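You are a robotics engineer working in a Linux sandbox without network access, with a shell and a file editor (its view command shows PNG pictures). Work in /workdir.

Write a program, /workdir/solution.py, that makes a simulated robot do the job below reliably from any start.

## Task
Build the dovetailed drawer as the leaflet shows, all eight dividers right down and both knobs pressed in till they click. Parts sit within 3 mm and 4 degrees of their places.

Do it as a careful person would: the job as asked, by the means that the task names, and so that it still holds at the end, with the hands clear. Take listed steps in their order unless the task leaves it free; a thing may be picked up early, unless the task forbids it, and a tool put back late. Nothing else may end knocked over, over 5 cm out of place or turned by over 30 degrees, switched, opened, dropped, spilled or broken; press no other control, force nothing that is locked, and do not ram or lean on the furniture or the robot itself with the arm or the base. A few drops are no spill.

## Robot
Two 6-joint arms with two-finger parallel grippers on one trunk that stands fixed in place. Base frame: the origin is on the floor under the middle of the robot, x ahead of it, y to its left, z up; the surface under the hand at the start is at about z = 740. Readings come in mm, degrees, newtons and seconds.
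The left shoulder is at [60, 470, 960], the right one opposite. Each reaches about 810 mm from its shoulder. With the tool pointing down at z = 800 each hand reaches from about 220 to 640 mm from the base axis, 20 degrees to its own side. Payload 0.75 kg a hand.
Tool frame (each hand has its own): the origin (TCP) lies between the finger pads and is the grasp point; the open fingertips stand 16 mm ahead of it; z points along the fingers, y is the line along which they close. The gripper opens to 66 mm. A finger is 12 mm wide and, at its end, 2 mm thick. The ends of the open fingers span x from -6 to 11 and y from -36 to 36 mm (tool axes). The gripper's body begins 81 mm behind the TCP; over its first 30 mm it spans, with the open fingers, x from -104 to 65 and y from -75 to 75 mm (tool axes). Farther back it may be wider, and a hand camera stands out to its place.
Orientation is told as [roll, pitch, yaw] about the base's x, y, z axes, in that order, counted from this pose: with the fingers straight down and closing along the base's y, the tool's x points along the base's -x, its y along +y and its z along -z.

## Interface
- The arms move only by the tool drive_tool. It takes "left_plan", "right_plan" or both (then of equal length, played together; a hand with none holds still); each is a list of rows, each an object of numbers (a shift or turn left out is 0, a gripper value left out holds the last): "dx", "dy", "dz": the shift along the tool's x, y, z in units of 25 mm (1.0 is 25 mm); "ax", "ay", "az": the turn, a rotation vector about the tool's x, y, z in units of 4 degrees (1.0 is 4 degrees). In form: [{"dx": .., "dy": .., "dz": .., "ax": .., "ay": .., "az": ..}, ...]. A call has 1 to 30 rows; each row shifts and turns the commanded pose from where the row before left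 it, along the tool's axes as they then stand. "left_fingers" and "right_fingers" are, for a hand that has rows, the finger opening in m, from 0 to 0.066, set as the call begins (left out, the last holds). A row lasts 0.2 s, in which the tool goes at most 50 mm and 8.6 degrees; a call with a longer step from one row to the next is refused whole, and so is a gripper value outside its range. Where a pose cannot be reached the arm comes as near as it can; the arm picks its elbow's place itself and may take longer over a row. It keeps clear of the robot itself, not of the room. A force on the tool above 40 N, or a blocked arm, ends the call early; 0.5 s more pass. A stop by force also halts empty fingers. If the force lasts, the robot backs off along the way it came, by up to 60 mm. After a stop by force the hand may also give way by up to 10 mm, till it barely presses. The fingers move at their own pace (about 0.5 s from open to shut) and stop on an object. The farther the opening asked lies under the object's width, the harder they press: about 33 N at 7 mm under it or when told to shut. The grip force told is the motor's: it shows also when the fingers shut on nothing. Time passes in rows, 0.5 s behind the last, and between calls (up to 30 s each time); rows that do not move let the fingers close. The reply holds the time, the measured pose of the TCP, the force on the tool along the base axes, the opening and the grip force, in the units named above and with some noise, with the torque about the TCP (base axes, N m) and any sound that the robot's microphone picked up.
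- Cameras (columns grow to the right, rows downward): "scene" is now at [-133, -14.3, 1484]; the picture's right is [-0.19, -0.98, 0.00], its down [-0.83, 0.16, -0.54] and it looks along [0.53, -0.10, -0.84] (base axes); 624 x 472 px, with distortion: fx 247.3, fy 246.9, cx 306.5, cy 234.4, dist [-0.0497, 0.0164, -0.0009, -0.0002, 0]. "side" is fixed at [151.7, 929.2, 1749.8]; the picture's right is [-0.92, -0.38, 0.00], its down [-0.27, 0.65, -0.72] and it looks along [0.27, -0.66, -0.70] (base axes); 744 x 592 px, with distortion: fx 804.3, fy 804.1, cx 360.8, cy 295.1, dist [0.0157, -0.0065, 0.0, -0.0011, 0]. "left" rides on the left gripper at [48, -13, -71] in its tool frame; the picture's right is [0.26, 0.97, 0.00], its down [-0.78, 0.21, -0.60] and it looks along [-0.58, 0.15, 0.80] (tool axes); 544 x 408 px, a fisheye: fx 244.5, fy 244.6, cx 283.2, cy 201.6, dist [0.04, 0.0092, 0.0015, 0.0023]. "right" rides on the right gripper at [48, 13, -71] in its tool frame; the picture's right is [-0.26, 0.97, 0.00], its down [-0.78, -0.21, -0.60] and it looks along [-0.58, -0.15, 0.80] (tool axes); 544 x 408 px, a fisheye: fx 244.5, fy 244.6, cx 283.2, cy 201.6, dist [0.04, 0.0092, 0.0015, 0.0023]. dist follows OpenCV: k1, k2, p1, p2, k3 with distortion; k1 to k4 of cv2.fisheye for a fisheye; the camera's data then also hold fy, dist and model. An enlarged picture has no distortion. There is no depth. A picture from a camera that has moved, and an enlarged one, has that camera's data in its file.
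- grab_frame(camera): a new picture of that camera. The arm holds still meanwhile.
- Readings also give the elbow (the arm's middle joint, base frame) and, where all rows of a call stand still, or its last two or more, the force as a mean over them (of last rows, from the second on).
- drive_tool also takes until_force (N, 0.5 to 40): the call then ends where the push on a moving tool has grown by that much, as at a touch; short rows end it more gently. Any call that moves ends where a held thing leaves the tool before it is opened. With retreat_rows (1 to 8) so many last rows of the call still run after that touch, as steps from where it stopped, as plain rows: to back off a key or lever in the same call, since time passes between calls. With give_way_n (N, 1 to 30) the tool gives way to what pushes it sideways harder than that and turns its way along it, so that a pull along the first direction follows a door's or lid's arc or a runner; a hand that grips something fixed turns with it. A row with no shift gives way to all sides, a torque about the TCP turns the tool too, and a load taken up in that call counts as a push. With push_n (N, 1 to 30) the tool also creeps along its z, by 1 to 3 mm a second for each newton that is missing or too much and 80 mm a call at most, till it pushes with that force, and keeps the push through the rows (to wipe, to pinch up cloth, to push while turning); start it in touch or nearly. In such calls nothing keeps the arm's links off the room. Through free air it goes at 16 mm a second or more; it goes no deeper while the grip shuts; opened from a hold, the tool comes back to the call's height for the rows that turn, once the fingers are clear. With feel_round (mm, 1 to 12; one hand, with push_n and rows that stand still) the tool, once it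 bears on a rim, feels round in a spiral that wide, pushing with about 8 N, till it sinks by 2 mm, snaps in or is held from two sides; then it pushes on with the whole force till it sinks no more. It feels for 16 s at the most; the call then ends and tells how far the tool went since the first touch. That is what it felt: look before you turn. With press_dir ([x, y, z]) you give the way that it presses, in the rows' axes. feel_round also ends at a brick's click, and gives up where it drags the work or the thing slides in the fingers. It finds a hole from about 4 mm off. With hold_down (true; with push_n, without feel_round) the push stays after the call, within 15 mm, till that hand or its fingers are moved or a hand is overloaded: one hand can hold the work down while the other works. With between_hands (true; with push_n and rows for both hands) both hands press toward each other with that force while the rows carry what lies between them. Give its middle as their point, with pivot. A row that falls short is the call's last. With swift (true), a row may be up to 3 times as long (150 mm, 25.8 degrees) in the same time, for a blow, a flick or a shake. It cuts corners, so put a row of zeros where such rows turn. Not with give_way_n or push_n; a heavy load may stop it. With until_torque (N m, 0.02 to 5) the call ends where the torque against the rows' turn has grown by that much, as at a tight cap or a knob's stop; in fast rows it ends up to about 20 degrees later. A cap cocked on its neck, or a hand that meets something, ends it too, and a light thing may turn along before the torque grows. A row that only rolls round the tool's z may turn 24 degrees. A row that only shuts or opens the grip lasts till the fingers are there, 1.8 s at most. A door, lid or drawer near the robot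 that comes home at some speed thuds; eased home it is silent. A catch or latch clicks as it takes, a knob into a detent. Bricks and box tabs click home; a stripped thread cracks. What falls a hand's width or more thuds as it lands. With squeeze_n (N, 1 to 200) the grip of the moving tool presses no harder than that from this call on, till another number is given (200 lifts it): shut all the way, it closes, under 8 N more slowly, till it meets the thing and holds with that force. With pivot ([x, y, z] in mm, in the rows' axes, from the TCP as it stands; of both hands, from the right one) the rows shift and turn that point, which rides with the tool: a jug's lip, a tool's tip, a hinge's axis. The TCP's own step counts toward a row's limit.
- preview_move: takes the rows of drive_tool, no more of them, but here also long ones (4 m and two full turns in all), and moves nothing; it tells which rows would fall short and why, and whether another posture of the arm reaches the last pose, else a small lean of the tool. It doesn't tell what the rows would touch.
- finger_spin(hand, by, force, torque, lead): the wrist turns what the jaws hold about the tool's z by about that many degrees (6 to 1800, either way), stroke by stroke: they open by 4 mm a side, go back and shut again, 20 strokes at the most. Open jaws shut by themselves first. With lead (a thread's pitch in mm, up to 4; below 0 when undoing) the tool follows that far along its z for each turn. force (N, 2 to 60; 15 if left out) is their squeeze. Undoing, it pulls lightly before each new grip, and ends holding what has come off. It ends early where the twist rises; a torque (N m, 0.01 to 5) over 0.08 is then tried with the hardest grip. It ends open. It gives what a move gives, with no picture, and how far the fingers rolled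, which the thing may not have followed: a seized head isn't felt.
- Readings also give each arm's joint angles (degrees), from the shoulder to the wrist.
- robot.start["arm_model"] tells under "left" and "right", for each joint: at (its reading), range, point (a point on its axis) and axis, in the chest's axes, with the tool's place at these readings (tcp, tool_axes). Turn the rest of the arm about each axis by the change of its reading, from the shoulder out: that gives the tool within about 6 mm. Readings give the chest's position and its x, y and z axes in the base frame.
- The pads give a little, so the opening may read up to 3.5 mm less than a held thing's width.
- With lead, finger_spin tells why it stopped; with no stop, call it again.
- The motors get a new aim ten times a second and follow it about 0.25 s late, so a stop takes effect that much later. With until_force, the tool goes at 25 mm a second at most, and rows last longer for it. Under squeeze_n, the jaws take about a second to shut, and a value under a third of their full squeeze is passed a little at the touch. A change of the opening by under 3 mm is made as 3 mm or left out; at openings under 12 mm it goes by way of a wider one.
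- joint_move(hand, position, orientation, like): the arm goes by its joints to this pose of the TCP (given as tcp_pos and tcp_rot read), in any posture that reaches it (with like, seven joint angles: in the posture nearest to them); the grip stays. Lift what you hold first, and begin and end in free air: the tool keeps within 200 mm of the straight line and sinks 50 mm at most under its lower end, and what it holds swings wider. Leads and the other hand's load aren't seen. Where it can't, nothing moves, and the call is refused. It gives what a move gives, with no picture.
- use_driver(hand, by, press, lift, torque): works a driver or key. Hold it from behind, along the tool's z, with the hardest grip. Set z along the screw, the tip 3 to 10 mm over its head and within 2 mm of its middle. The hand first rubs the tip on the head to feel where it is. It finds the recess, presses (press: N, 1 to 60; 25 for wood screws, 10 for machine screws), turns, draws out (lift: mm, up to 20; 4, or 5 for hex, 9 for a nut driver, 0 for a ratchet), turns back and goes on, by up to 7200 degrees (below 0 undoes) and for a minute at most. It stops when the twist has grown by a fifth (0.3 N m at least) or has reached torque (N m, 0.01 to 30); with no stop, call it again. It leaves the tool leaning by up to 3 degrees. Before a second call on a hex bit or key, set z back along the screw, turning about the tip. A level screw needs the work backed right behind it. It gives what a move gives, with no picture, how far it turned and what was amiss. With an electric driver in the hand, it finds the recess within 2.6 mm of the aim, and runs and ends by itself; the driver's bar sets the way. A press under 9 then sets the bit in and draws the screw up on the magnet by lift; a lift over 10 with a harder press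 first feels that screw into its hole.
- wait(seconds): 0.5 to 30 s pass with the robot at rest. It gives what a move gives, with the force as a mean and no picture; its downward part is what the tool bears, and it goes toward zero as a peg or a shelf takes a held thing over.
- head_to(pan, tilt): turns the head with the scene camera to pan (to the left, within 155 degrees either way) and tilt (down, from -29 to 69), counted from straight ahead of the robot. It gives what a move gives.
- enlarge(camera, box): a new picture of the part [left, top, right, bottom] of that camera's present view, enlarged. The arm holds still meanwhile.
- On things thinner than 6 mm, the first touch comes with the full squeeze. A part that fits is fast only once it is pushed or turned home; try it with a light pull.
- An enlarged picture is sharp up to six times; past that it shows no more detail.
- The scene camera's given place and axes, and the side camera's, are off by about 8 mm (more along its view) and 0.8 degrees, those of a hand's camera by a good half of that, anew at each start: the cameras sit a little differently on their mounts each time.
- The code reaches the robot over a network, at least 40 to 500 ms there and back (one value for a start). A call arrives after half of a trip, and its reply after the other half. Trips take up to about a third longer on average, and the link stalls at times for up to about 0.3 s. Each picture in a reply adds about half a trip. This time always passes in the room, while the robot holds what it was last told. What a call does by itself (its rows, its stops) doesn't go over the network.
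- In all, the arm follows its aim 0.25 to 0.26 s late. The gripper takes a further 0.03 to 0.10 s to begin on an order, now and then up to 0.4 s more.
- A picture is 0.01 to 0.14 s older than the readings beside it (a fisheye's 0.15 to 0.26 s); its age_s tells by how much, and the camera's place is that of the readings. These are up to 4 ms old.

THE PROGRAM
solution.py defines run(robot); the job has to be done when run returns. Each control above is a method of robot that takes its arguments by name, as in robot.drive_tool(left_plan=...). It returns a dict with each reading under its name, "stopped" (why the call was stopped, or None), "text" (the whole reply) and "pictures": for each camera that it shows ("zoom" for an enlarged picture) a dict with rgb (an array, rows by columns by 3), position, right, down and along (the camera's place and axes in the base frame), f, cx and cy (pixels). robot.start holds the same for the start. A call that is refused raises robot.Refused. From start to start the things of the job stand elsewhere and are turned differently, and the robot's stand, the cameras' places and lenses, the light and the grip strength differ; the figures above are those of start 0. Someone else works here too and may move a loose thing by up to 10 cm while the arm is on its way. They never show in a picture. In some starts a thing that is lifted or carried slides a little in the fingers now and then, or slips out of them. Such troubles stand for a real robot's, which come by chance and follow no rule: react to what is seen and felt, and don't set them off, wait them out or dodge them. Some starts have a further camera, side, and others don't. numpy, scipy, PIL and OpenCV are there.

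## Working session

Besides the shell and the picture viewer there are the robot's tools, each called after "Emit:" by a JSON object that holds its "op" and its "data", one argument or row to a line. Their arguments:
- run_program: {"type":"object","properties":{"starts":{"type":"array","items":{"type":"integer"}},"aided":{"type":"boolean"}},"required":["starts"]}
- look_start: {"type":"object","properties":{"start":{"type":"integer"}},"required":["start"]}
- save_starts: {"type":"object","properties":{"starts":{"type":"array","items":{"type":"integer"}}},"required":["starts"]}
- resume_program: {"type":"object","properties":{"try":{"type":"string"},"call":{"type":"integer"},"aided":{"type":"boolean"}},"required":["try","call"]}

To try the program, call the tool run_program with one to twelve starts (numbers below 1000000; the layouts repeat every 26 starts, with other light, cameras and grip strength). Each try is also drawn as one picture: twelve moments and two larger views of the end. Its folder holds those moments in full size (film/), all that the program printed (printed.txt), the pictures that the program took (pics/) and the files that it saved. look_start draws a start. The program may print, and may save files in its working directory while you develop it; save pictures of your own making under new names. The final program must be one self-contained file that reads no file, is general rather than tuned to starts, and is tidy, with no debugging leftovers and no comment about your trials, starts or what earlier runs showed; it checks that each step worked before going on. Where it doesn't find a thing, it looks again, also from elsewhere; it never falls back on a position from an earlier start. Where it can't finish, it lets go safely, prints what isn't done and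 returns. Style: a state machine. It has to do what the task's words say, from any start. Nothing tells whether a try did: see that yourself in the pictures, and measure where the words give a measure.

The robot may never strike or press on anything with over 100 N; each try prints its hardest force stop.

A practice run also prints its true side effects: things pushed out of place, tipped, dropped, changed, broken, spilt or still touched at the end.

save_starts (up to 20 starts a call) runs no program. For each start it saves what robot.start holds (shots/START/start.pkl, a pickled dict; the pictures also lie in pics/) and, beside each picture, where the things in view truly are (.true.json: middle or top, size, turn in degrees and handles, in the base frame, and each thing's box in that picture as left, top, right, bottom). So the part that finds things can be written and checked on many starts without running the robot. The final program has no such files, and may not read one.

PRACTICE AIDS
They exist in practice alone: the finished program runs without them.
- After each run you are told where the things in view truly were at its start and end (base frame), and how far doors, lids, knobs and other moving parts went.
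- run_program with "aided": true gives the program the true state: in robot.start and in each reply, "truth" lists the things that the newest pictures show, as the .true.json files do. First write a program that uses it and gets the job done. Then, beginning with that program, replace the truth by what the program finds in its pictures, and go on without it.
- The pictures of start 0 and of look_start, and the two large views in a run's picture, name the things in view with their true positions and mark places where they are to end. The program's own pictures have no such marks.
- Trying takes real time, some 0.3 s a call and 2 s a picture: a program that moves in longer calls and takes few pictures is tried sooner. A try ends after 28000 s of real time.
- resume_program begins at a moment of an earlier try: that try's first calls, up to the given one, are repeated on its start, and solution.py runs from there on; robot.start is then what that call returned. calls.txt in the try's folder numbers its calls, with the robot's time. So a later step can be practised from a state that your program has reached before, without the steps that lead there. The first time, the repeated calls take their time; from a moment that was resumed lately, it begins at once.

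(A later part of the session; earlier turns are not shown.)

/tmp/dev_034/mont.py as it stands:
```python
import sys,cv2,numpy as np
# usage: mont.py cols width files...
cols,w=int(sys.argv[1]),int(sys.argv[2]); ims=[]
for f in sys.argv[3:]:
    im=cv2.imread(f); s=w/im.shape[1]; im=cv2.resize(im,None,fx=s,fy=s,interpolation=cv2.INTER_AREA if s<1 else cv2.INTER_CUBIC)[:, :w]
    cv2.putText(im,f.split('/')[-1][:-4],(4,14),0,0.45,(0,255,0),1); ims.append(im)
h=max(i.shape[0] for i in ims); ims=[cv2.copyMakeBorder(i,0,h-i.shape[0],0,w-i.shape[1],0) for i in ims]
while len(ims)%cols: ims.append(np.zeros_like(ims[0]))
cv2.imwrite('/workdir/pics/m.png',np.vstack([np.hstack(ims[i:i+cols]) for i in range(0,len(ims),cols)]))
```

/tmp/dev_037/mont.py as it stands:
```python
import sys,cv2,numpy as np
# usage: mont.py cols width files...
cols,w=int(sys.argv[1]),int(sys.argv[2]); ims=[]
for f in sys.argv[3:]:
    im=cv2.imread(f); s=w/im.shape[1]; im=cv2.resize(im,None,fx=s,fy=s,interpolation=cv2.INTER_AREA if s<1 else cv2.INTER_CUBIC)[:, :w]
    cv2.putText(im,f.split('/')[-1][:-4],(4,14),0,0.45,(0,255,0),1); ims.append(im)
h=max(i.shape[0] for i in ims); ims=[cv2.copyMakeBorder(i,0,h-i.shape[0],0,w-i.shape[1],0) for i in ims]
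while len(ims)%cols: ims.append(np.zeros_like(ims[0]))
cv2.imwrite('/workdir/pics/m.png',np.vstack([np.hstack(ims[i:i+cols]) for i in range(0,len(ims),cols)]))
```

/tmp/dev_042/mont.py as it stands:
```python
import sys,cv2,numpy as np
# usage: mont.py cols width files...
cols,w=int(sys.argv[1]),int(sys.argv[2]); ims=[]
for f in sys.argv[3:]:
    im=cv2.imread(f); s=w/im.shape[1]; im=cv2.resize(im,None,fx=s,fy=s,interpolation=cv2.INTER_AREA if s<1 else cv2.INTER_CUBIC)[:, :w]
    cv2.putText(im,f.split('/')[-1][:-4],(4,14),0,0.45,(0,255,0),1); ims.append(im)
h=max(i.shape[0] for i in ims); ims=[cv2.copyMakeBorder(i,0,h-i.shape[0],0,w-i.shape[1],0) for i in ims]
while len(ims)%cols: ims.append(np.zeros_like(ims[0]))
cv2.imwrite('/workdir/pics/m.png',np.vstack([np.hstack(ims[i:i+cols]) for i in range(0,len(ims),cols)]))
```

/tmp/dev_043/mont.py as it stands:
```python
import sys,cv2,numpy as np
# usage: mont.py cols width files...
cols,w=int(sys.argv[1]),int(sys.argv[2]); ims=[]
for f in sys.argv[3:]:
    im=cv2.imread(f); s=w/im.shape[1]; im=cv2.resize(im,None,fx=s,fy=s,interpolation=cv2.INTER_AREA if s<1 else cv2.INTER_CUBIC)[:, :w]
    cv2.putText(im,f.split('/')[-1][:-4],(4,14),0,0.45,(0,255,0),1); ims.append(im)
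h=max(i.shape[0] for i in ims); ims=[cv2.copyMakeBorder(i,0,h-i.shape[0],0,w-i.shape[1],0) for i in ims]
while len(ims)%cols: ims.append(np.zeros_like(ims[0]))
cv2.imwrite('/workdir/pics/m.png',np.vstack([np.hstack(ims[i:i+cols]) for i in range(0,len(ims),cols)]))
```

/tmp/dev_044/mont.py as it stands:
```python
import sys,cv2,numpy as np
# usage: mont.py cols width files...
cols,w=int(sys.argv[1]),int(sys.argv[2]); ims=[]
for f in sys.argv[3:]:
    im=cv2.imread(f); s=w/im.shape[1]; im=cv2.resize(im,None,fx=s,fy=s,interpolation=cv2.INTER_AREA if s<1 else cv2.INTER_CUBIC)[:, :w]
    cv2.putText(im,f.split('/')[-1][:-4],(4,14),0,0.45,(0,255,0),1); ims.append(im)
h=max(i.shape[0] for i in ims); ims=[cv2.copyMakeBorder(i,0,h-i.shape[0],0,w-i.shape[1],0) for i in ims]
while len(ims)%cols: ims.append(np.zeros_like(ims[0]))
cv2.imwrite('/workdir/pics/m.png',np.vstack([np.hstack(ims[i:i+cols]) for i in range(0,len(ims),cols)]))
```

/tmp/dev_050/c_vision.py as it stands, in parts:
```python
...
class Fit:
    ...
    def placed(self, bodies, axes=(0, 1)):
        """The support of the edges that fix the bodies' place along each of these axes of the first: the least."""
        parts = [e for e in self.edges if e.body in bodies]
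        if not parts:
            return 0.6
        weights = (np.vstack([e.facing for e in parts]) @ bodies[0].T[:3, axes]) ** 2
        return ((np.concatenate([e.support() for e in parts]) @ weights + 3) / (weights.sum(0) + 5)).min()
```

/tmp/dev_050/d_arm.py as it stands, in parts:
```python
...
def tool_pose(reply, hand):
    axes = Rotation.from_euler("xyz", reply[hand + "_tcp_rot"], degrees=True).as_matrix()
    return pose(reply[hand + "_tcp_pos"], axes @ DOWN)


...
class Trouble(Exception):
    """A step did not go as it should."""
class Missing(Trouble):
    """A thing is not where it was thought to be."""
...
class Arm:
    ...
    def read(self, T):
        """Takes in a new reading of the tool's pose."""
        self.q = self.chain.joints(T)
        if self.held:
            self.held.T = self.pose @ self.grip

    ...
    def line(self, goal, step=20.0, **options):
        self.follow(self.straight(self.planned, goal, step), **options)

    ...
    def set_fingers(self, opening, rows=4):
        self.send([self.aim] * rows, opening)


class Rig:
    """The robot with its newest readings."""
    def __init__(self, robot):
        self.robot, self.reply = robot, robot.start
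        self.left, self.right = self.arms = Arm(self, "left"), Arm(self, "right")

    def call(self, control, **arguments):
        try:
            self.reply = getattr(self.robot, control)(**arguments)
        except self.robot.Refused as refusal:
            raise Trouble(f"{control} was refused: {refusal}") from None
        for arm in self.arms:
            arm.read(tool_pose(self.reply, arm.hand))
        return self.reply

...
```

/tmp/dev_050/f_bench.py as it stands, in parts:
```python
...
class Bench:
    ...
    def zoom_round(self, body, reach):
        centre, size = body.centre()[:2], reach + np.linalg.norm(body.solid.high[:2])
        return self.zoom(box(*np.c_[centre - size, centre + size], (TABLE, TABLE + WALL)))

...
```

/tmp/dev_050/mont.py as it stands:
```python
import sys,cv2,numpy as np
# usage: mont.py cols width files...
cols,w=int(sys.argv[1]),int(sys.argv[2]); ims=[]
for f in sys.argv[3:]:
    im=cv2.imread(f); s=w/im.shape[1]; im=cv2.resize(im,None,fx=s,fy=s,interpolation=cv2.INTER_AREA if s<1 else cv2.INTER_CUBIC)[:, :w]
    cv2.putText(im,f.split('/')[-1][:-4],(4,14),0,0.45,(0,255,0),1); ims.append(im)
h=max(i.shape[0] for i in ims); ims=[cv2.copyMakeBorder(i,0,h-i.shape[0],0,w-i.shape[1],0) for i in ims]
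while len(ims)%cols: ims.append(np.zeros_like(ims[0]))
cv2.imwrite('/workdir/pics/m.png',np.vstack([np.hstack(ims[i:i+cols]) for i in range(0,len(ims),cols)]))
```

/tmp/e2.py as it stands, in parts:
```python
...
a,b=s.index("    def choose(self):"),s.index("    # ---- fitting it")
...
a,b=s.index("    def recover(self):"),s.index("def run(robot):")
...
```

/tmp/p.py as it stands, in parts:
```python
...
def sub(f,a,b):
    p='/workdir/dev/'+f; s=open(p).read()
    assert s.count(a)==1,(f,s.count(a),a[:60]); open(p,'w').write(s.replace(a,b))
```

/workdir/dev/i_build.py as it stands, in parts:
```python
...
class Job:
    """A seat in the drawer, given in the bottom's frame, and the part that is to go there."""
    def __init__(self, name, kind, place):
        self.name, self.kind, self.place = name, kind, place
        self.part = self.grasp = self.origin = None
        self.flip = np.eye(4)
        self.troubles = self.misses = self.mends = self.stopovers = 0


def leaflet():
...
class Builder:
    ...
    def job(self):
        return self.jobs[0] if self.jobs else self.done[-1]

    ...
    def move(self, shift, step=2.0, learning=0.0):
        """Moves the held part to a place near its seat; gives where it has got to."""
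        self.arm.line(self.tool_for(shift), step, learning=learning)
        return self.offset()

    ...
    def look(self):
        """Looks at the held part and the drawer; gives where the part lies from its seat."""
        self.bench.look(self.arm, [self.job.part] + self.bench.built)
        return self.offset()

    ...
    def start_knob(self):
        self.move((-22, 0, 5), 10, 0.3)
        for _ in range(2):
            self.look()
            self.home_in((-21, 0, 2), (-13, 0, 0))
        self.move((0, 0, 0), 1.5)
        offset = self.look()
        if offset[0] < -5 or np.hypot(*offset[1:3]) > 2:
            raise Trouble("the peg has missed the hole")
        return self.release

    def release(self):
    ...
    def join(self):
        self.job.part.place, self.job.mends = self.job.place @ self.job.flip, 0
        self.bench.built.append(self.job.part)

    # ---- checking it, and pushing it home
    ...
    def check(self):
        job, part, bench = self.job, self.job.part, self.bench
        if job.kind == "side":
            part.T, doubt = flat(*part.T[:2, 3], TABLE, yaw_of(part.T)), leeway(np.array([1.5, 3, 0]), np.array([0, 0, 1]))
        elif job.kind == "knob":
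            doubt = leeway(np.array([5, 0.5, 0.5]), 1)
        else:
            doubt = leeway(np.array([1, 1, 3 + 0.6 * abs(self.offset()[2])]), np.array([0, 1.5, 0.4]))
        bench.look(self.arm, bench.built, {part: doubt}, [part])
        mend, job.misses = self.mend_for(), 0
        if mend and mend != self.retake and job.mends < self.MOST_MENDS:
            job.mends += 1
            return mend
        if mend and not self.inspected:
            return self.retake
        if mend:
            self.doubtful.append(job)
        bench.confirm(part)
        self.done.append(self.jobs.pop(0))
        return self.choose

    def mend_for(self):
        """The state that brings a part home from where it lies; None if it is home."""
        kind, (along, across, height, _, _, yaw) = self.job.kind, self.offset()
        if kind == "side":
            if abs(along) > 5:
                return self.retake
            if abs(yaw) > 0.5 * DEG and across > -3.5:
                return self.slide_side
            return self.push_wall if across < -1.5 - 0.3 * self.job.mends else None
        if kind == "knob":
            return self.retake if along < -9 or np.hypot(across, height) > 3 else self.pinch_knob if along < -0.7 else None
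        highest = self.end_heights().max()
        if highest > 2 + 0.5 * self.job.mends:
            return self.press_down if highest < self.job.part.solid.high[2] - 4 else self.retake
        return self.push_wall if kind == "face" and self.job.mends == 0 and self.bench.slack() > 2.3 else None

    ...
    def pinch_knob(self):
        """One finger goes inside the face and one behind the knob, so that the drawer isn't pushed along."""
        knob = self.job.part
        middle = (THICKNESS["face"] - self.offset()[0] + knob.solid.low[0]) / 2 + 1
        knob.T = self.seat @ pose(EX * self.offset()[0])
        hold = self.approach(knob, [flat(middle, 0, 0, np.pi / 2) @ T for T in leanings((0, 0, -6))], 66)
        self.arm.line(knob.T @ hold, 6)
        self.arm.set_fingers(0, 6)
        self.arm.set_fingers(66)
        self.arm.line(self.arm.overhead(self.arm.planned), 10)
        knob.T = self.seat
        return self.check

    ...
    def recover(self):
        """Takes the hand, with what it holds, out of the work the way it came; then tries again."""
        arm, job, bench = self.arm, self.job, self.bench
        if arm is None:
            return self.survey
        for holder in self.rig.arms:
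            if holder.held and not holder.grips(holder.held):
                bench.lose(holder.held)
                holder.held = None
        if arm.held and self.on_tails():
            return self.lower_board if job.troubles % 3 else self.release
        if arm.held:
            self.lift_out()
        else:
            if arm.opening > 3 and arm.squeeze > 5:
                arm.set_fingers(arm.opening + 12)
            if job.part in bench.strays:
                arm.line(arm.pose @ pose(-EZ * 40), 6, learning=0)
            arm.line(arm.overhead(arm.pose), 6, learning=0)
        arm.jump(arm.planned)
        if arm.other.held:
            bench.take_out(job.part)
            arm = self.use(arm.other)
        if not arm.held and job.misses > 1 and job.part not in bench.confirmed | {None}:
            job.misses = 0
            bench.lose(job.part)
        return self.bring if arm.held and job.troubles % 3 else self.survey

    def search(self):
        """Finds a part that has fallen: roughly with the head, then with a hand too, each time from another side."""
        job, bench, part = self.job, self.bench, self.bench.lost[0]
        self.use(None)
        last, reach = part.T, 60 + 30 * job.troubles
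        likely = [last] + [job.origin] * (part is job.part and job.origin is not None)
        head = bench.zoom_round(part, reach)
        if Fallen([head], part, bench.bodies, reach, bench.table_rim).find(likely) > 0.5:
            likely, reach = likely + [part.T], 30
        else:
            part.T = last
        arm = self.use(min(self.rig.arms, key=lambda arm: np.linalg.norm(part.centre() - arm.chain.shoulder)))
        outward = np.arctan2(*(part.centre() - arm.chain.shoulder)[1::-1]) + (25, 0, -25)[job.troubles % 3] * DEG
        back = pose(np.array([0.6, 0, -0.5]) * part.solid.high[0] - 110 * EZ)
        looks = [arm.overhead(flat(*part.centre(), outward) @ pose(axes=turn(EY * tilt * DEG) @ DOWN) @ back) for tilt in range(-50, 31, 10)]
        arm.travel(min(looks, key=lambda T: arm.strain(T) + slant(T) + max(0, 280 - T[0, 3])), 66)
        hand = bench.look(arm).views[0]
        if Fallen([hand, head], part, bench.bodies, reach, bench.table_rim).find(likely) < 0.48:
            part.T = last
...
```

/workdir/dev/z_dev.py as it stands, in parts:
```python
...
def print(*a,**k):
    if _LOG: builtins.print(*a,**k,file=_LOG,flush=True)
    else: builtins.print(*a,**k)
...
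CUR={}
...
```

View /workdir/pics/m.png

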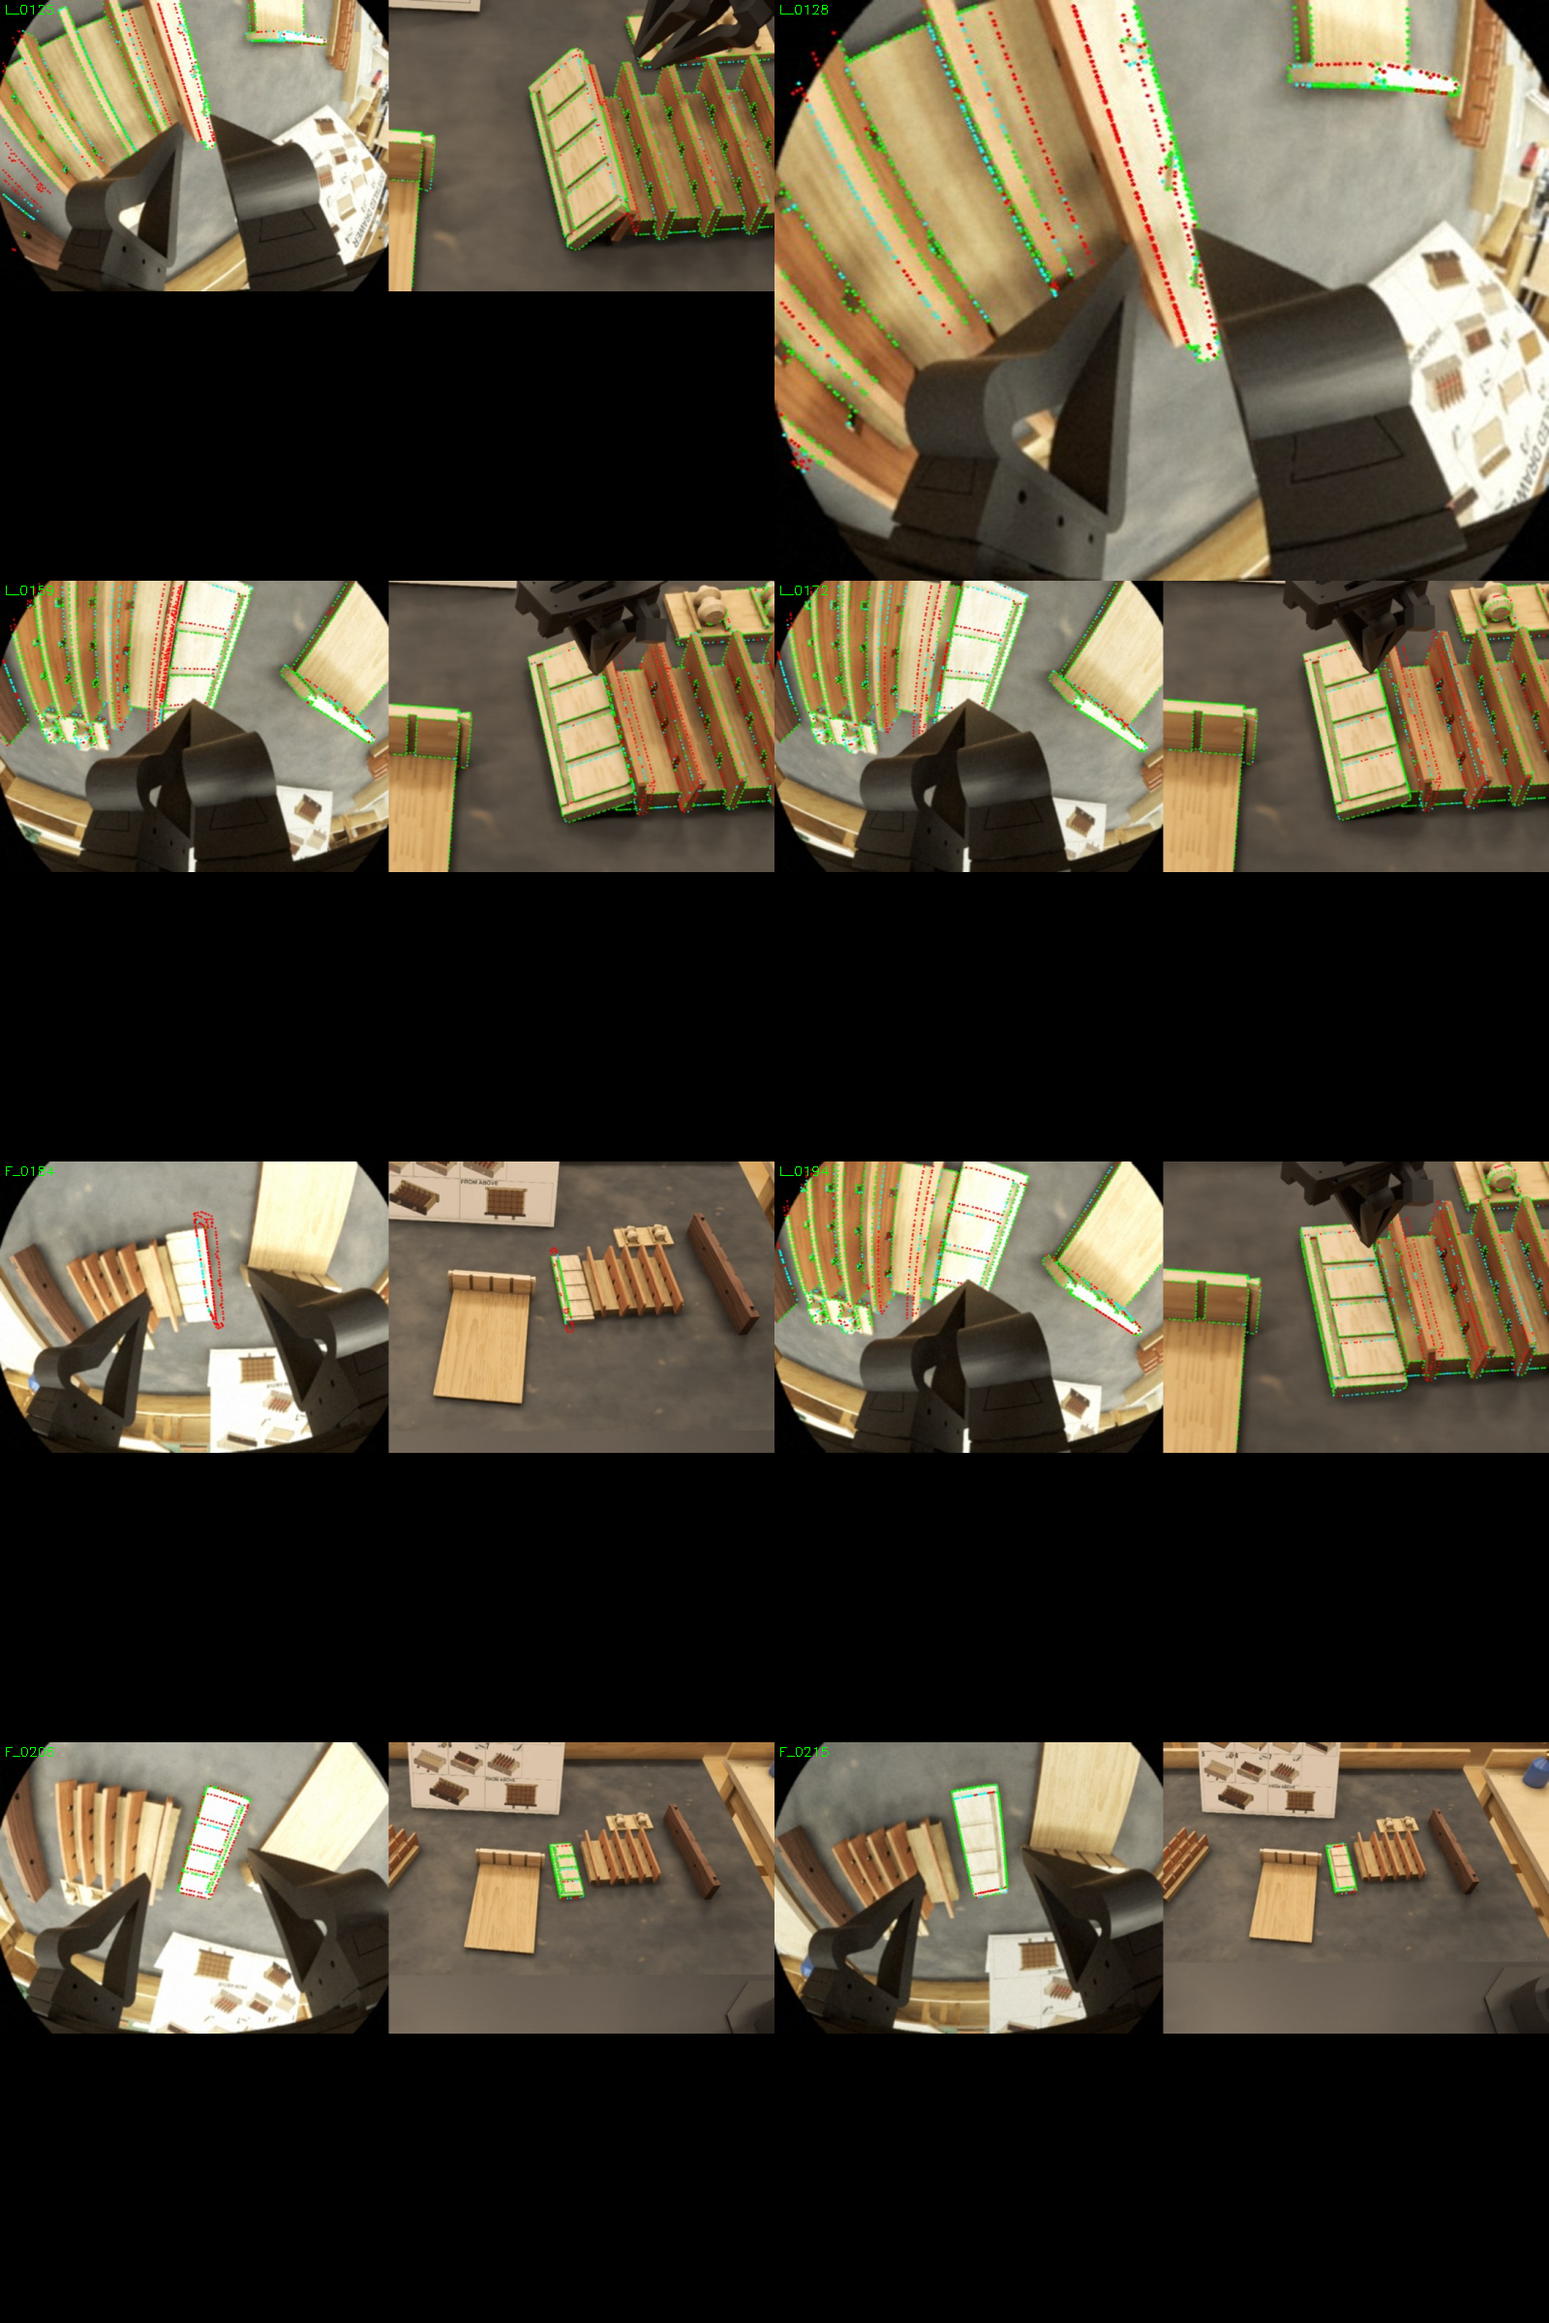

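```bash
cd /workdir; grep -v "^  move" runs/050_start117/log.txt | sed -n 18,72p | cut -c1-170
```

```text
  look 51 corr [-5.7  6.1  0.7  0.3 -1.1  1.1] sup 0.64 0.67 part 0.52/376 pl 0.52 foc 0.52  3s
[53] take the far side t=109 real=125
  look 54 corr [-0.5  0.0 -0.3  0.1 -0.1  0.0] sup 0.70 part 0.78/391 pl 0.61 foc 0.60  3s
   DROP the far side h 46 [-10.2   4.7   8.4] [ -3.3 -22.2  -0.0]
the far side: dropped on purpose
[61] recover the far side t=124 real=141
[63] survey the far side t=126 real=143
[68] choose the far side t=137 real=166
[68] search the far side t=137 real=166
   fallen side 0.69 [ 527.2 -208.2  764.6] [ 4.7 -0.4 34.9]
  look 70 corr [-0.6 -0.1 -0.4 -0.0 -0.0 -0.2] sup 0.56 part 0.00/0 pl 0.60 foc 0.60  3s
   fallen side 0.54 [ 525.1 -207.6  766.9] [ 4.6 -0.2 34.8]
[71] choose the far side t=154 real=188
[71] reach the far side t=154 real=190
  grasp left tilt -30 at 20 open 34/34 cost 4.0 drop 0 top True inner True unseen True
  look 75 corr [ 0.8  3.2  0.0 -0.4 -0.4  0.0] sup 0.72 0.73 part 0.71/413 pl 0.57 foc 0.57  5s
[77] take the far side t=176 real=210
  look 78 corr [ 0.2  0.9 -0.0  0.0 -0.1  0.0] sup 0.71 part 0.72/401 pl 0.55 foc 0.60  2s
  look 82 corr [ 0.4  0.6 -0.3  0.1 -0.1  0.1] sup 0.73 part 0.75/239 pl 0.62 foc 0.60 grip [ 0.9  0.2  0.5 -0.4  1.9 -0.1]  off [195.5  12.1  78.3  -1.7   1.2 106.4] 2s
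[83] bring the far side t=185 real=222
  look 85 corr [-0.6 -0.5  1.2  0.2 -0.3 -0.2] sup 0.82 0.77 part 0.79/570 pl 0.79 foc 0.65 grip [-0.1 -0.1 -0.4  0.1 -1.7  0.3]  off [ 8.1 -9.2 75.5 -0.4 -2.1 -0.5] 3s
[87] stand_side the far side t=198 real=237
  look 88 corr [ 2.0  0.1 -0.2  0.0 -0.1  0.0] sup 0.81 0.80 part 0.81/590 pl 0.77 foc 0.62 grip [ 0.2 -0.0 -0.0  0.0  0.2 -0.0]  off [  0.2 -17.5  10.2  -0.3  -0.2   0.1
[93] release the far side t=208 real=248
[95] check the far side t=212 real=251
  look 95 corr [-1.2  0.1  0.5 -0.1 -0.0 -0.1] sup 0.74 0.84 part 0.80/740 pl 0.75 foc 0.75  4s
checked the far side [-0.0 -7.1  0.0  0.0  0.0 -0.0] [ 0.0  0.0]  -> push_wall
[97] push_wall the far side t=212 real=255
  look 100 corr [ 0.2 -0.4 -1.2 -0.6 -0.1 -0.5] sup 0.66 0.81 part 0.70/622 pl 0.67 foc 0.66  3s
[107] check the far side t=239 real=278
  look 107 corr [ 0.0 -0.3 -0.1  0.1  0.0  0.0] sup 0.67 0.77 part 0.71/625 pl 0.69 foc 0.64  4s
checked the far side [ 0.1  0.3  0.0  0.0  0.0 -0.1] [ 0.0  0.0]  -> None
[109] choose the near side t=239 real=281
   MOVED the near side 35 at 28 yaw 6
[109] reach the near side t=239 real=283
  grasp right tilt 0 at -20 open 22/34 cost 9.6 drop 0 top True inner False unseen False
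  look 111 FAILED the side is not where it should be
the near side: the side is not where it should be
[113] recover the near side t=248 real=293
[116] survey the near side t=253 real=296
[120] choose the near side t=258 real=313
[120] search the near side t=258 real=313
   fallen side 0.69 [ 528.3 -208.6  763.3] [ 4.8 -0.5 35.0]
  look 122 corr [ 0.1  0.0  0.0 -0.2  0.0 -0.1] sup 0.57 part 0.00/0 pl 0.60 foc 0.60  2s
   fallen side 0.54 [ 525.4 -207.6  766.7] [ 4.6 -0.2 34.8]
[123] choose the near side t=276 real=336
[123] reach the near side t=276 real=338
  grasp right tilt 0 at 20 open 19/34 cost 21.7 drop 0 top True inner True unseen True
  look 125 corr [-1.0 -0.8  0.3  0.0 -0.2  0.2] sup 0.50 0.69 part 0.56/879 pl 0.50 foc 0.50  3s
[127] take the near side t=286 real=348
  look 128 corr [-0.0  0.1  0.0  0.0 -0.1 -0.0] sup 0.47 part 0.33/341 pl 0.32 foc 0.60  3s
the near side: the fingers don't come down round it
[130] recover the near side t=293 real=358
[134] survey the near side t=300 real=367
[138] choose the near side t=305 real=386
```

```bash
cd /workdir; cat > /tmp/hd.py <<'E'
import re,glob,sys,collections
D=collections.Counter(); N=collections.Counter()
for r in sys.argv[1:]:
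  for f in sorted(glob.glob(f'runs/{r}_start*/log.txt')):
    st=None
    for l in open(f):
        m=re.match(r'\[\d+\] (\w+) (.*) t=',l)
        if m: st=(re.sub(r' \d','',m.group(2)),m.group(1)); N[st]+=1
        m=re.search(r'NOTE \d+ (.*)',l)
        if m: D[st,m.group(1)[:60]]+=1
for k in sorted(D,key=str): print(k,D[k],'of',N[k[0]])
E
python /tmp/hd.py 044 049 050; cat dev/a_head.py
```

```text
(('knob', 'pinch_knob'), 'heard snap') 52 of 53
(('long divider', 'reach'), 'stops so far 1, the hardest at 40 N') 4 of 92
(('long divider', 'reach'), 'stops so far 2, the hardest at 40 N') 2 of 92
(('long divider', 'recover'), 'stops so far 1, the hardest at 40 N') 6 of 17
(('long divider', 'recover'), 'stops so far 2, the hardest at 40 N') 3 of 17
(('long divider', 'search'), 'stops so far 1, the hardest at 40 N') 2 of 8
(('long divider', 'search'), 'stops so far 2, the hardest at 40 N') 1 of 8
(('long divider', 'survey'), 'stops so far 1, the hardest at 40 N') 2 of 12
(('long divider', 'survey'), 'stops so far 2, the hardest at 40 N') 1 of 12
(('long divider', 'take'), 'stopped in row 7 (left hand) the force on the tool passed it') 3 of 88
(('long divider', 'take'), 'stops so far 1, the hardest at 40 N') 8 of 88
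(('long divider', 'take'), 'stops so far 2, the hardest at 40 N') 3 of 88
(('long divider', 'take'), 'stops so far 3, the hardest at 40 N') 1 of 88
(('short divider', 'bring'), 'right hand out of reach, approached as far as the arm can ro') 3 of 126
(('the back', 'take'), 'stopped in row 10 (left hand) the held thing left the tool; ') 1 of 40
(('the far side', 'slide_bottom'), 'left hand out of reach, approached as far as the arm can row') 5 of 95
(('the near side', 'bring'), 'stopped in row 17 (right hand) the held thing left the tool;') 1 of 38
(('the near side', 'take'), 'stopped in row 10 (right hand) the held thing left the tool;') 1 of 42
"""Builds the dovetailed drawer of the leaflet with two arms.

Every part is a known solid. Its place is found by fitting the solid's edges to the pictures of the
head camera and the hand cameras; a held part is brought over its seat by looking at both together.
Lengths are in mm and angles in radians, unless a name says otherwise. Poses are 4 x 4 matrices.
"""
import cv2
import numpy as np
from scipy.spatial import ConvexHull
from scipy.spatial.transform import Rotation

DEG = np.pi / 180
EX, EY, EZ = np.eye(3)
TABLE = 740.0


# ---------------------------------------------------------------- poses

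def turn(vector):
    """Rotation matrix of a rotation vector."""
    return cv2.Rodrigues(np.asarray(vector, float))[0]


def turn_of(matrix):
    """Rotation vector of a rotation matrix (or of a pose)."""
    return Rotation.from_matrix(matrix[:3, :3]).as_rotvec()


def pose(place=(0, 0, 0), axes=np.eye(3)):
    out = np.eye(4)
    out[:3, :3], out[:3, 3] = axes, place
    return out


def flat(x, y, z, yaw=0.0):
    return pose((x, y, z), turn(EZ * yaw))


def lifted(T, height):
    return pose(EZ * height) @ T


def about(point, vector):
    """The motion that turns by a rotation vector about a point."""
    axes = turn(vector)
    return pose(point - axes @ point, axes)


def inverse(T):
    return np.linalg.inv(T)


def carry(T, points):
    return np.asarray(points, float) @ T[:3, :3].T + T[:3, 3]


def yaw_of(T):
    return np.arctan2(T[1, 0], T[0, 0])


def wrap(angle, period=2 * np.pi):
    return (angle + period / 2) % period - period / 2


def unit(v):
    return v / (np.linalg.norm(v, axis=-1, keepdims=True) + 1e-12)


def between(A, B, share):
    """The pose that lies this share of the way from A to B."""
    return pose(A[:3, 3] + share * (B[:3, 3] - A[:3, 3]),
                turn(share * turn_of(B[:3, :3] @ A[:3, :3].T)) @ A[:3, :3])


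def apart(A, B):
    """Distance and angle between two poses."""
    return np.linalg.norm(A[:3, 3] - B[:3, 3]), np.linalg.norm(turn_of(A[:3, :3] @ B[:3, :3].T))


def nudged(T, step):
    """The pose moved by a shift and a turn in the base's axes."""
    return pose(T[:3, 3] + step[:3], turn(step[3:]) @ T[:3, :3])


def twist(A, B):
    """Shift and turn from one pose to another, in the base's axes."""
    return np.r_[B[:3, 3] - A[:3, 3], turn_of(B[:3, :3] @ A[:3, :3].T)]
```

```bash
cd /workdir; grep -l "passed it" runs/04[4-9]_start*/log.txt runs/050_start*/log.txt; cat /tmp/p.py; cat > /tmp/p51.py <<'E'
exec(open('/tmp/p.py').read())
sub('i_build.py','''        self.troubles = self.misses = self.mends = self.stopovers = 0
''','''        self.troubles = self.misses = self.mends = self.stopovers = 0
        self.clicked = False
''')
sub('i_build.py','''        self.move((0, 0, 0), 1.5)
        offset = self.look()
        if offset[0] < -5 or np.hypot(*offset[1:3]) > 2:
            raise Trouble("the peg has missed the hole")
        return self.release
''','''        for shift in ((0, 0, 0), (2, 1.5, -1), (2, -1.5, 1)):
            self.move(shift, 1.5)
            offset = self.look()
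            if offset[0] < -8 or np.hypot(*offset[1:3]) > 2:
                break
            if offset[0] > -3:
                return self.release
        raise Trouble("the peg does not go into the hole")
''')
sub('i_build.py','''        bench.look(self.arm, bench.built, {part: doubt}, [part])
        mend, job.misses = self.mend_for(), 0
''','''        fit = bench.look(self.arm, bench.built, {part: doubt}, [part])
        if job.kind == "knob" and not job.clicked and fit.placed([part]) < 0.42:
            raise Missing("it does not sit straight in its hole")
        mend, job.misses = self.mend_for(), 0
''')
sub('i_build.py','''        if mend and not self.inspected:
''','''        if mend and (not self.inspected or job.kind == "knob" and not job.clicked):
''')
sub('i_build.py','''            return self.retake if along < -9 or np.hypot(across, height) > 3 else self.pinch_knob if along < -0.7 else None
''','''            if along < -9 or np.hypot(across, height) > 3:
                return self.retake
            return self.pinch_knob if along < -0.7 or not (self.job.clicked or self.job.mends) else None
''')
sub('i_build.py','''        self.arm.line(knob.T @ hold, 6)
        self.arm.set_fingers(0, 6)
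        self.arm.set_fingers(66)
''','''        self.arm.line(knob.T @ hold, 6)
        clicks = self.rig.clicks
        self.arm.set_fingers(0, 6)
        self.arm.set_fingers(66)
        self.job.clicked |= self.rig.clicks > clicks
''')
sub('i_build.py','''        if not arm.held and job.misses > 1 and job.part not in bench.confirmed | {None}:
''','''        fast = job.clicked if job.kind == "knob" else job.part in bench.confirmed
        if job.part and job.misses > 1 and not arm.held and not fast:
''')
sub('i_build.py','''            likely, reach = likely + [part.T], 30
''','''            likely, reach = likely + [part.T], 30
            head = bench.zoom_round(part, reach)
''')
sub('d_arm.py','''        self.robot, self.reply = robot, robot.start
''','''        self.robot, self.reply, self.clicks = robot, robot.start, 0
''')
sub('d_arm.py','''        for arm in self.arms:
            arm.read(tool_pose(self.reply, arm.hand))
''','''        self.clicks += "snap" in str(self.reply.get("heard"))
        for arm in self.arms:
            arm.read(tool_pose(self.reply, arm.hand))
''')
E
python /tmp/p51.py; cat dev/rs.sh; ls runs/050_start124/ck_03[6-9]*
```

```text
runs/044_start102/log.txt
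import sys
def sub(f,a,b):
    p='/workdir/dev/'+f; s=open(p).read()
    assert s.count(a)==1,(f,s.count(a),a[:60]); open(p,'w').write(s.replace(a,b))
#!/bin/bash
# rs.sh checkpoint.pkl [extra python file] : builds a solution.py that resumes from the checkpoint
cd /workdir; python - "$1" > /tmp/resume.py <<'P'
import sys,base64,zlib,os
f=sys.argv[1]; n=int(os.path.basename(f).split('_')[1])
print("import base64,zlib\nRESUME=(zlib.decompress(base64.b64decode(%r)),%d)"%(base64.b64encode(zlib.compress(open(f,'rb').read())),n))
P
dev/mk.sh z_dev.py /tmp/resume.py $2
runs/050_start124/ck_0362_bring.pkl
runs/050_start124/ck_0365_start_knob.pkl
runs/050_start124/ck_0381_release.pkl
runs/050_start124/ck_0383_check.pkl
runs/050_start124/ck_0385_pinch_knob.pkl
runs/050_start124/ck_0389_recover.pkl
runs/050_start124/ck_0391_survey.pkl
runs/050_start124/ck_0395_choose.pkl
runs/050_start124/ck_0395_revisit.pkl
runs/050_start124/ck_0399_check.pkl
```

```bash
cd /workdir; python - <<'E'
exec(open('/tmp/p.py').read())
sub('i_build.py','''        self.job.part.place, self.job.mends = self.job.place @ self.job.flip, 0
        self.bench.built.append(self.job.part)
''','''        job = self.job
        job.part.place, job.mends, job.clicked = job.place @ job.flip, 0, False
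        self.bench.built.append(job.part)
''')
E
cp /tmp/x.py /tmp/x_inject.py
cat > /tmp/x.py <<'E'
Job.clicked=False; Rig.clicks=0
STOP=lambda b,s: max(j.troubles for j in b.done+b.jobs)>8 or len(b.done)>CUR.setdefault('d',len(b.done))
E
dev/rs.sh runs/050_start124/ck_0383_check.pkl /tmp/x.py
```

```text
2592 ../solution.py
```

Emit:
{"op": "resume_program", "data": {
  "try": "050_start124",
  "call": 383
}}

```text
start 124: the program ran to its end; ended at 1022 s after 114 calls; force stops 0; side effects: none; picture: runs/051_start124/film.png
truly, at the start (base frame, mm): oak drawer bottom middle [432.0, -37.0, 745.0], turned 36.0 degrees; dovetailed side middle [540.0, 143.0, 768.0], turned -94.0 degrees; dovetailed side middle [580.0, -210.0, 768.0], turned 79.0 degrees; ash back board middle [511.0, 376.0, 768.0], turned -14.0 degrees; walnut face board middle [545.0, -500.0, 768.0], turned -176.0 degrees; long divider middle [511.0, 282.0, 767.0], turned -12.0 degrees; long divider middle [504.0, 247.0, 767.0], turned -12.0 degrees; long divider middle [497.0, 213.0, 767.0], turned -12.0 degrees; short divider middle [408.0, -277.0, 767.0], turned 4.0 degrees; short divider middle [411.0, -312.0, 767.0], turned 4.0 degrees; short divider middle [413.0, -346.0, 767.0], turned 4.0 degrees; short divider middle [415.0, -381.0, 767.0], turned 4.0 degrees; short divider middle [417.0, -416.0, 767.0], turned 4.0 degrees; turned knob middle [716.0, -304.0, 760.0], turned -70.0 degrees; turned knob middle [736.0, -361.0, 760.0], turned -70.0 degrees; narrow grooved holder middle [504.0, 247.0, 749.0], turned -102.0 degrees
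truly, at the end (base frame, mm): oak drawer bottom middle [377.0, 7.0, 745.0], turned 1.0 degrees; dovetailed side middle [256.0, 5.0, 768.0], turned 1.0 degrees; dovetailed side middle [498.0, 9.0, 768.0], turned -179.0 degrees; ash back board middle [375.0, 90.0, 768.0], turned -179.0 degrees; walnut face board middle [379.0, -77.0, 768.0], turned 1.0 degrees; long divider middle [511.0, 282.0, 767.0], turned -12.0 degrees; long divider middle [504.0, 247.0, 767.0], turned -12.0 degrees; long divider middle [497.0, 213.0, 767.0], turned -12.0 degrees; short divider middle [408.0, -277.0, 767.0], turned 4.0 degrees; short divider middle [411.0, -312.0, 767.0], turned 4.0 degrees; short divider middle [413.0, -346.0, 767.0], turned 4.0 degrees; short divider middle [415.0, -381.0, 767.0], turned 4.0 degrees; short divider middle [417.0, -416.0, 767.0], turned 4.0 degrees; turned knob middle [438.0, -93.0, 768.0], turned 1.0 degrees; turned knob middle [315.0, -103.0, 756.0], turned -47.0 degrees; wide grooved holder middle [413.0, -346.0, 749.0], turned -86.0 degrees
END real 557 left 9 [('the near side', 1), ('the back', 1), ('knob 2', 9)]
```

```bash
cd /workdir; cut -c1-170 runs/051_start124/log.txt | grep -v "recover\|survey\|choose" | head -80; ls runs/051_start124/*.jpg
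```

```text
[383] check knob 2 t=688 real=0
  look 383 corr [ 0.4  0.3  0.2 -0.1 -0.1 -0.0] sup 0.69 0.76 part 0.24/112 pl 0.25 foc 0.73  3s
knob 2: it does not sit straight in its hole
  move 386 r 1 miss [-0.5 -1.3 -1.4 -0.3  0.1 -0.3] F [ 7.0  5.0 -5.0] w 46.5 
  move 388 r 22 miss [ 0.3  0.2 -0.4  0.0  0.1  0.0] F [ 2.0 -0.0 -6.0] w 46.5 
[391] revisit knob 2 t=696 real=26
  move 392 r 28 miss [ 1.7 -0.1  1.4  0.2 -0.1  0.2] F [-6.0 -9.0  1.0] w 46.5 
  look 393 FAILED the knob is not where it should be
knob 2: the knob is not where it should be
  move 396 r 1 miss [ 1.5  1.1  1.4  0.2 -0.2 -0.0] F [-1.0  1.0 -5.0] w 46.5 
  move 398 r 28 miss [ 0.2  0.1  1.4 -0.2  0.0  0.1] F [-7.0  4.0 -5.0] w 46.5 
[401] search knob 2 t=726 real=69
   fallen knob 0.59 [ 318.8 -107.9  757.7] [165.0 -57.9 -96.5]
  move 404 r 22 miss [ 0.4 -0.5  1.6  0.0 -0.3  0.0] F [-5.0 -7.0 -1.0] w 66.0 
  look 404 corr [ 0.5  0.7  0.6 -0.1  0.0 -0.0] sup 0.72 part 0.00/0 pl 0.60 foc 0.60  2s
   fallen knob 0.59 [ 321.4 -108.3  753.2] [-14.2  59.7  27.1]
[405] reach knob 2 t=747 real=102
  grasp right tilt 20 at -17 open 31/46 cost 29.8 drop 0 top True inner True unseen False
  move 406 r 16 miss [ 0.2 -0.6 -1.4 -0.0 -0.1  0.0] F [-0.0  1.0  3.0] w 31.0 
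  look 407 FAILED the knob is not where it should be
knob 2: the knob is not where it should be
  move 410 r 7 miss [ 0.9  1.1 -0.0 -0.2 -0.1  0.2] F [-1.0  1.0 -6.0] w 31.0 
  move 411 r 1 miss [ 0.4 -0.4 -0.1 -0.0 -0.1  0.0] F [-6.0 -4.0  2.0] w 31.0 
  move 413 r 20 miss [ 2.3 -0.5  0.6 -0.1 -0.0  0.1] F [ 2.0  1.0 -4.0] w 31.0 
[416] search knob 2 t=771 real=141
   fallen knob 0.60 [ 316.6 -107.3  761.7] [162.8 -59.0 -85.9]
  move 419 r 24 miss [ 1.4 -0.1  1.3  0.0 -0.2 -0.1] F [-5.0 -7.0  2.0] w 66.0 
  look 419 corr [ 0.1  0.0  0.0  0.1 -0.1 -0.1] sup 0.65 part 0.00/0 pl 0.60 foc 0.60  2s
   fallen knob 0.51 [ 317.8 -107.4  759.3] [165.2 -59.0 -88.5]
[420] reach knob 2 t=793 real=179
  grasp right tilt -25 at -22 open 34/40 cost 47.9 drop 0 top True inner True unseen True
  move 421 r 27 miss [-0.2  0.6 -2.4 -0.4  0.0  0.1] F [10.0  6.0 -5.0] w 34.0 
  look 422 FAILED the knob is not where it should be
knob 2: the knob is not where it should be
  move 425 r 7 miss [ 0.9  0.4 -0.3 -0.1 -0.5  0.2] F [ 0.0 -0.0 -6.0] w 34.0 
  move 426 r 1 miss [ 1.1  0.2  1.2 -0.0 -0.2  0.1] F [ 3.0  2.0 -5.0] w 34.0 
  move 428 r 20 miss [-1.0  0.3  1.3  0.0  0.0 -0.1] F [ 4.0 -1.0 -2.0] w 34.0 
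[431] search knob 2 t=819 real=222
   fallen knob 0.63 [ 319.2 -107.8  758.7] [-16.6  58.8 100.7]
  move 434 r 22 miss [ 1.5 -0.0  1.6  0.0 -0.2 -0.3] F [-6.0 -9.0 -0.0] w 66.0 
  look 434 corr [ 0.3  0.1  0.3 -0.0  0.0 -0.0] sup 0.66 part 0.00/0 pl 0.60 foc 0.60  2s
   fallen knob 0.57 [ 320.1 -108.0  755.4] [-14.4  58.5 103.2]
[435] reach knob 2 t=839 real=257
  grasp right tilt 30 at -16 open 31/46 cost 30.1 drop 0 top True inner True unseen False
  move 436 r 20 miss [ 1.2  0.6  1.5 -0.2 -0.4  0.4] F [ 9.0  7.0 -2.0] w 31.0 
  look 437 corr [ 0.0 -0.6  0.6  0.3  0.0  0.0] sup 0.51 0.76 part 0.32/125 pl 0.33 foc 0.33  3s
[439] take knob 2 t=852 real=275
  move 440 r 4 miss [ 1.1 -1.4  0.9  0.1 -0.1  0.0] F [ 3.0  0.0  4.0] w 31.0 
  look 440 corr [ 0.1  0.4 -0.3 -0.1 -0.0  0.0] sup 0.54 part 0.19/73 pl 0.23 foc 0.60  2s
  move 442 r 9 miss [ 3.0 -1.5  5.4  0.1 -0.2  0.3] F [ 2.0 -5.0 11.0] w 30.3 
  move 443 r 6 miss [ 3.6 -0.7  4.9  0.4 -0.4  0.0] F [-0.0 -8.0 16.0] w 30.1 
  move 444 r 6 miss [ 2.9 -0.8  4.5  0.7 -0.1 -0.5] F [ 8.0 -6.0 21.0] w 29.8 
knob 2: the fingers have missed it
  move 447 r 7 miss [-4.6  1.8 -7.4 -0.8 -0.1  0.0] F [ 0.0  2.0 -7.0] w 15.4 
  move 448 r 5 miss [-3.8  1.0 -7.4 -0.5  0.0  0.2] F [ 2.0  1.0 -6.0] w 15.4 
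  move 450 r 22 miss [ 0.2 -1.0  3.1 -0.2 -0.3  0.0] F [ 1.0  1.0 -5.0] w 15.4 
[453] search knob 2 t=876 real=330
   fallen knob 0.70 [ 311.5 -105.5  754.8] [-16.4  58.5  96.6]
  move 456 r 22 miss [ 1.8  1.9  1.6  0.1 -0.3 -0.0] F [-5.0 -9.0  0.0] w 66.0 
  look 456 corr [ 0.1  0.3 -0.7  0.0 -0.2 -0.0] sup 0.71 part 0.00/0 pl 0.60 foc 0.60  2s
   fallen knob 0.50 [ 314.8 -106.3  749.6] [-14.7  57.2  98.2]
[457] reach knob 2 t=897 real=365
  grasp right tilt 25 at -16 open 31/46 cost 28.5 drop 0 top True inner True unseen False
  move 458 r 17 miss [ 0.6  0.3 -0.1  0.0 -0.0  0.1] F [ 1.0  2.0  3.0] w 31.0 
  look 459 FAILED the knob is not where it should be
knob 2: the knob is not where it should be
  move 462 r 7 miss [ 0.8  0.2  0.1 -0.3 -0.0  0.0] F [-0.0  0.0 -6.0] w 31.0 
  move 463 r 1 miss [ 0.7  0.4  0.2 -0.0 -0.2  0.0] F [-8.0 -6.0  2.0] w 31.0 
  move 465 r 20 miss [ 1.3  0.9  0.1 -0.0 -0.0 -0.1] F [ 2.0 -0.0 -5.0] w 31.0 
[468] search knob 2 t=921 real=402
   fallen knob 0.62 [ 312.1 -105.3  754.6] [-19.5  61.4 103.6]
  move 471 r 25 miss [ 1.9 -0.3  2.6  0.4 -0.4  0.0] F [-6.0 -9.0 -1.0] w 66.0 
  look 471 corr [-0.2  0.5 -0.3 -0.0 -0.2 -0.1] sup 0.63 part 0.00/0 pl 0.60 foc 0.60  2s
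   fallen knob 0.45 [ 314.2 -101.7  755.3] [-127.1   22.6   26.2]
knob 2: the fallen knob is not to be seen
  move 473 r 1 miss [ 1.0  0.5  0.6 -0.1 -0.1  0.3] F [ 3.0  5.0 -4.0] w 66.0 
  move 475 r 25 miss [ 0.3  0.5  0.5 -0.1 -0.3  0.0] F [-7.0  4.0 -4.0] w 66.0 
[478] search knob 2 t=956 real=455
   fallen knob 0.68 [ 309.5 -104.2  760.5] [156.6 -60.3 -30.4]
  move 481 r 22 miss [ 2.4  0.6  2.7  0.2 -0.3 -0.2] F [-6.0 -9.0  0.0] w 66.0 
runs/051_start124/F_0405.jpg
runs/051_start124/F_0420.jpg
runs/051_start124/F_0435.jpg
runs/051_start124/F_0457.jpg
runs/051_start124/F_0472.jpg
runs/051_start124/F_0482.jpg
runs/051_start124/F_0497.jpg
runs/051_start124/L_0383.jpg
runs/051_start124/L_0404.jpg
runs/051_start124/L_0419.jpg
runs/051_start124/L_0434.jpg
runs/051_start124/L_0437.jpg
runs/051_start124/L_0440.jpg
runs/051_start124/L_0456.jpg
runs/051_start124/L_0471.jpg
runs/051_start124/L_0481.jpg
runs/051_start124/L_0496.jpg
```

```bash
cd /workdir; d=runs/051_start124; python dev/mont.py 2 900 $d/F_0405.jpg $d/F_0435.jpg $d/L_0437.jpg $d/F_0457.jpg $d/F_0472.jpg $d/F_0497.jpg
```

```text
(no output)
```

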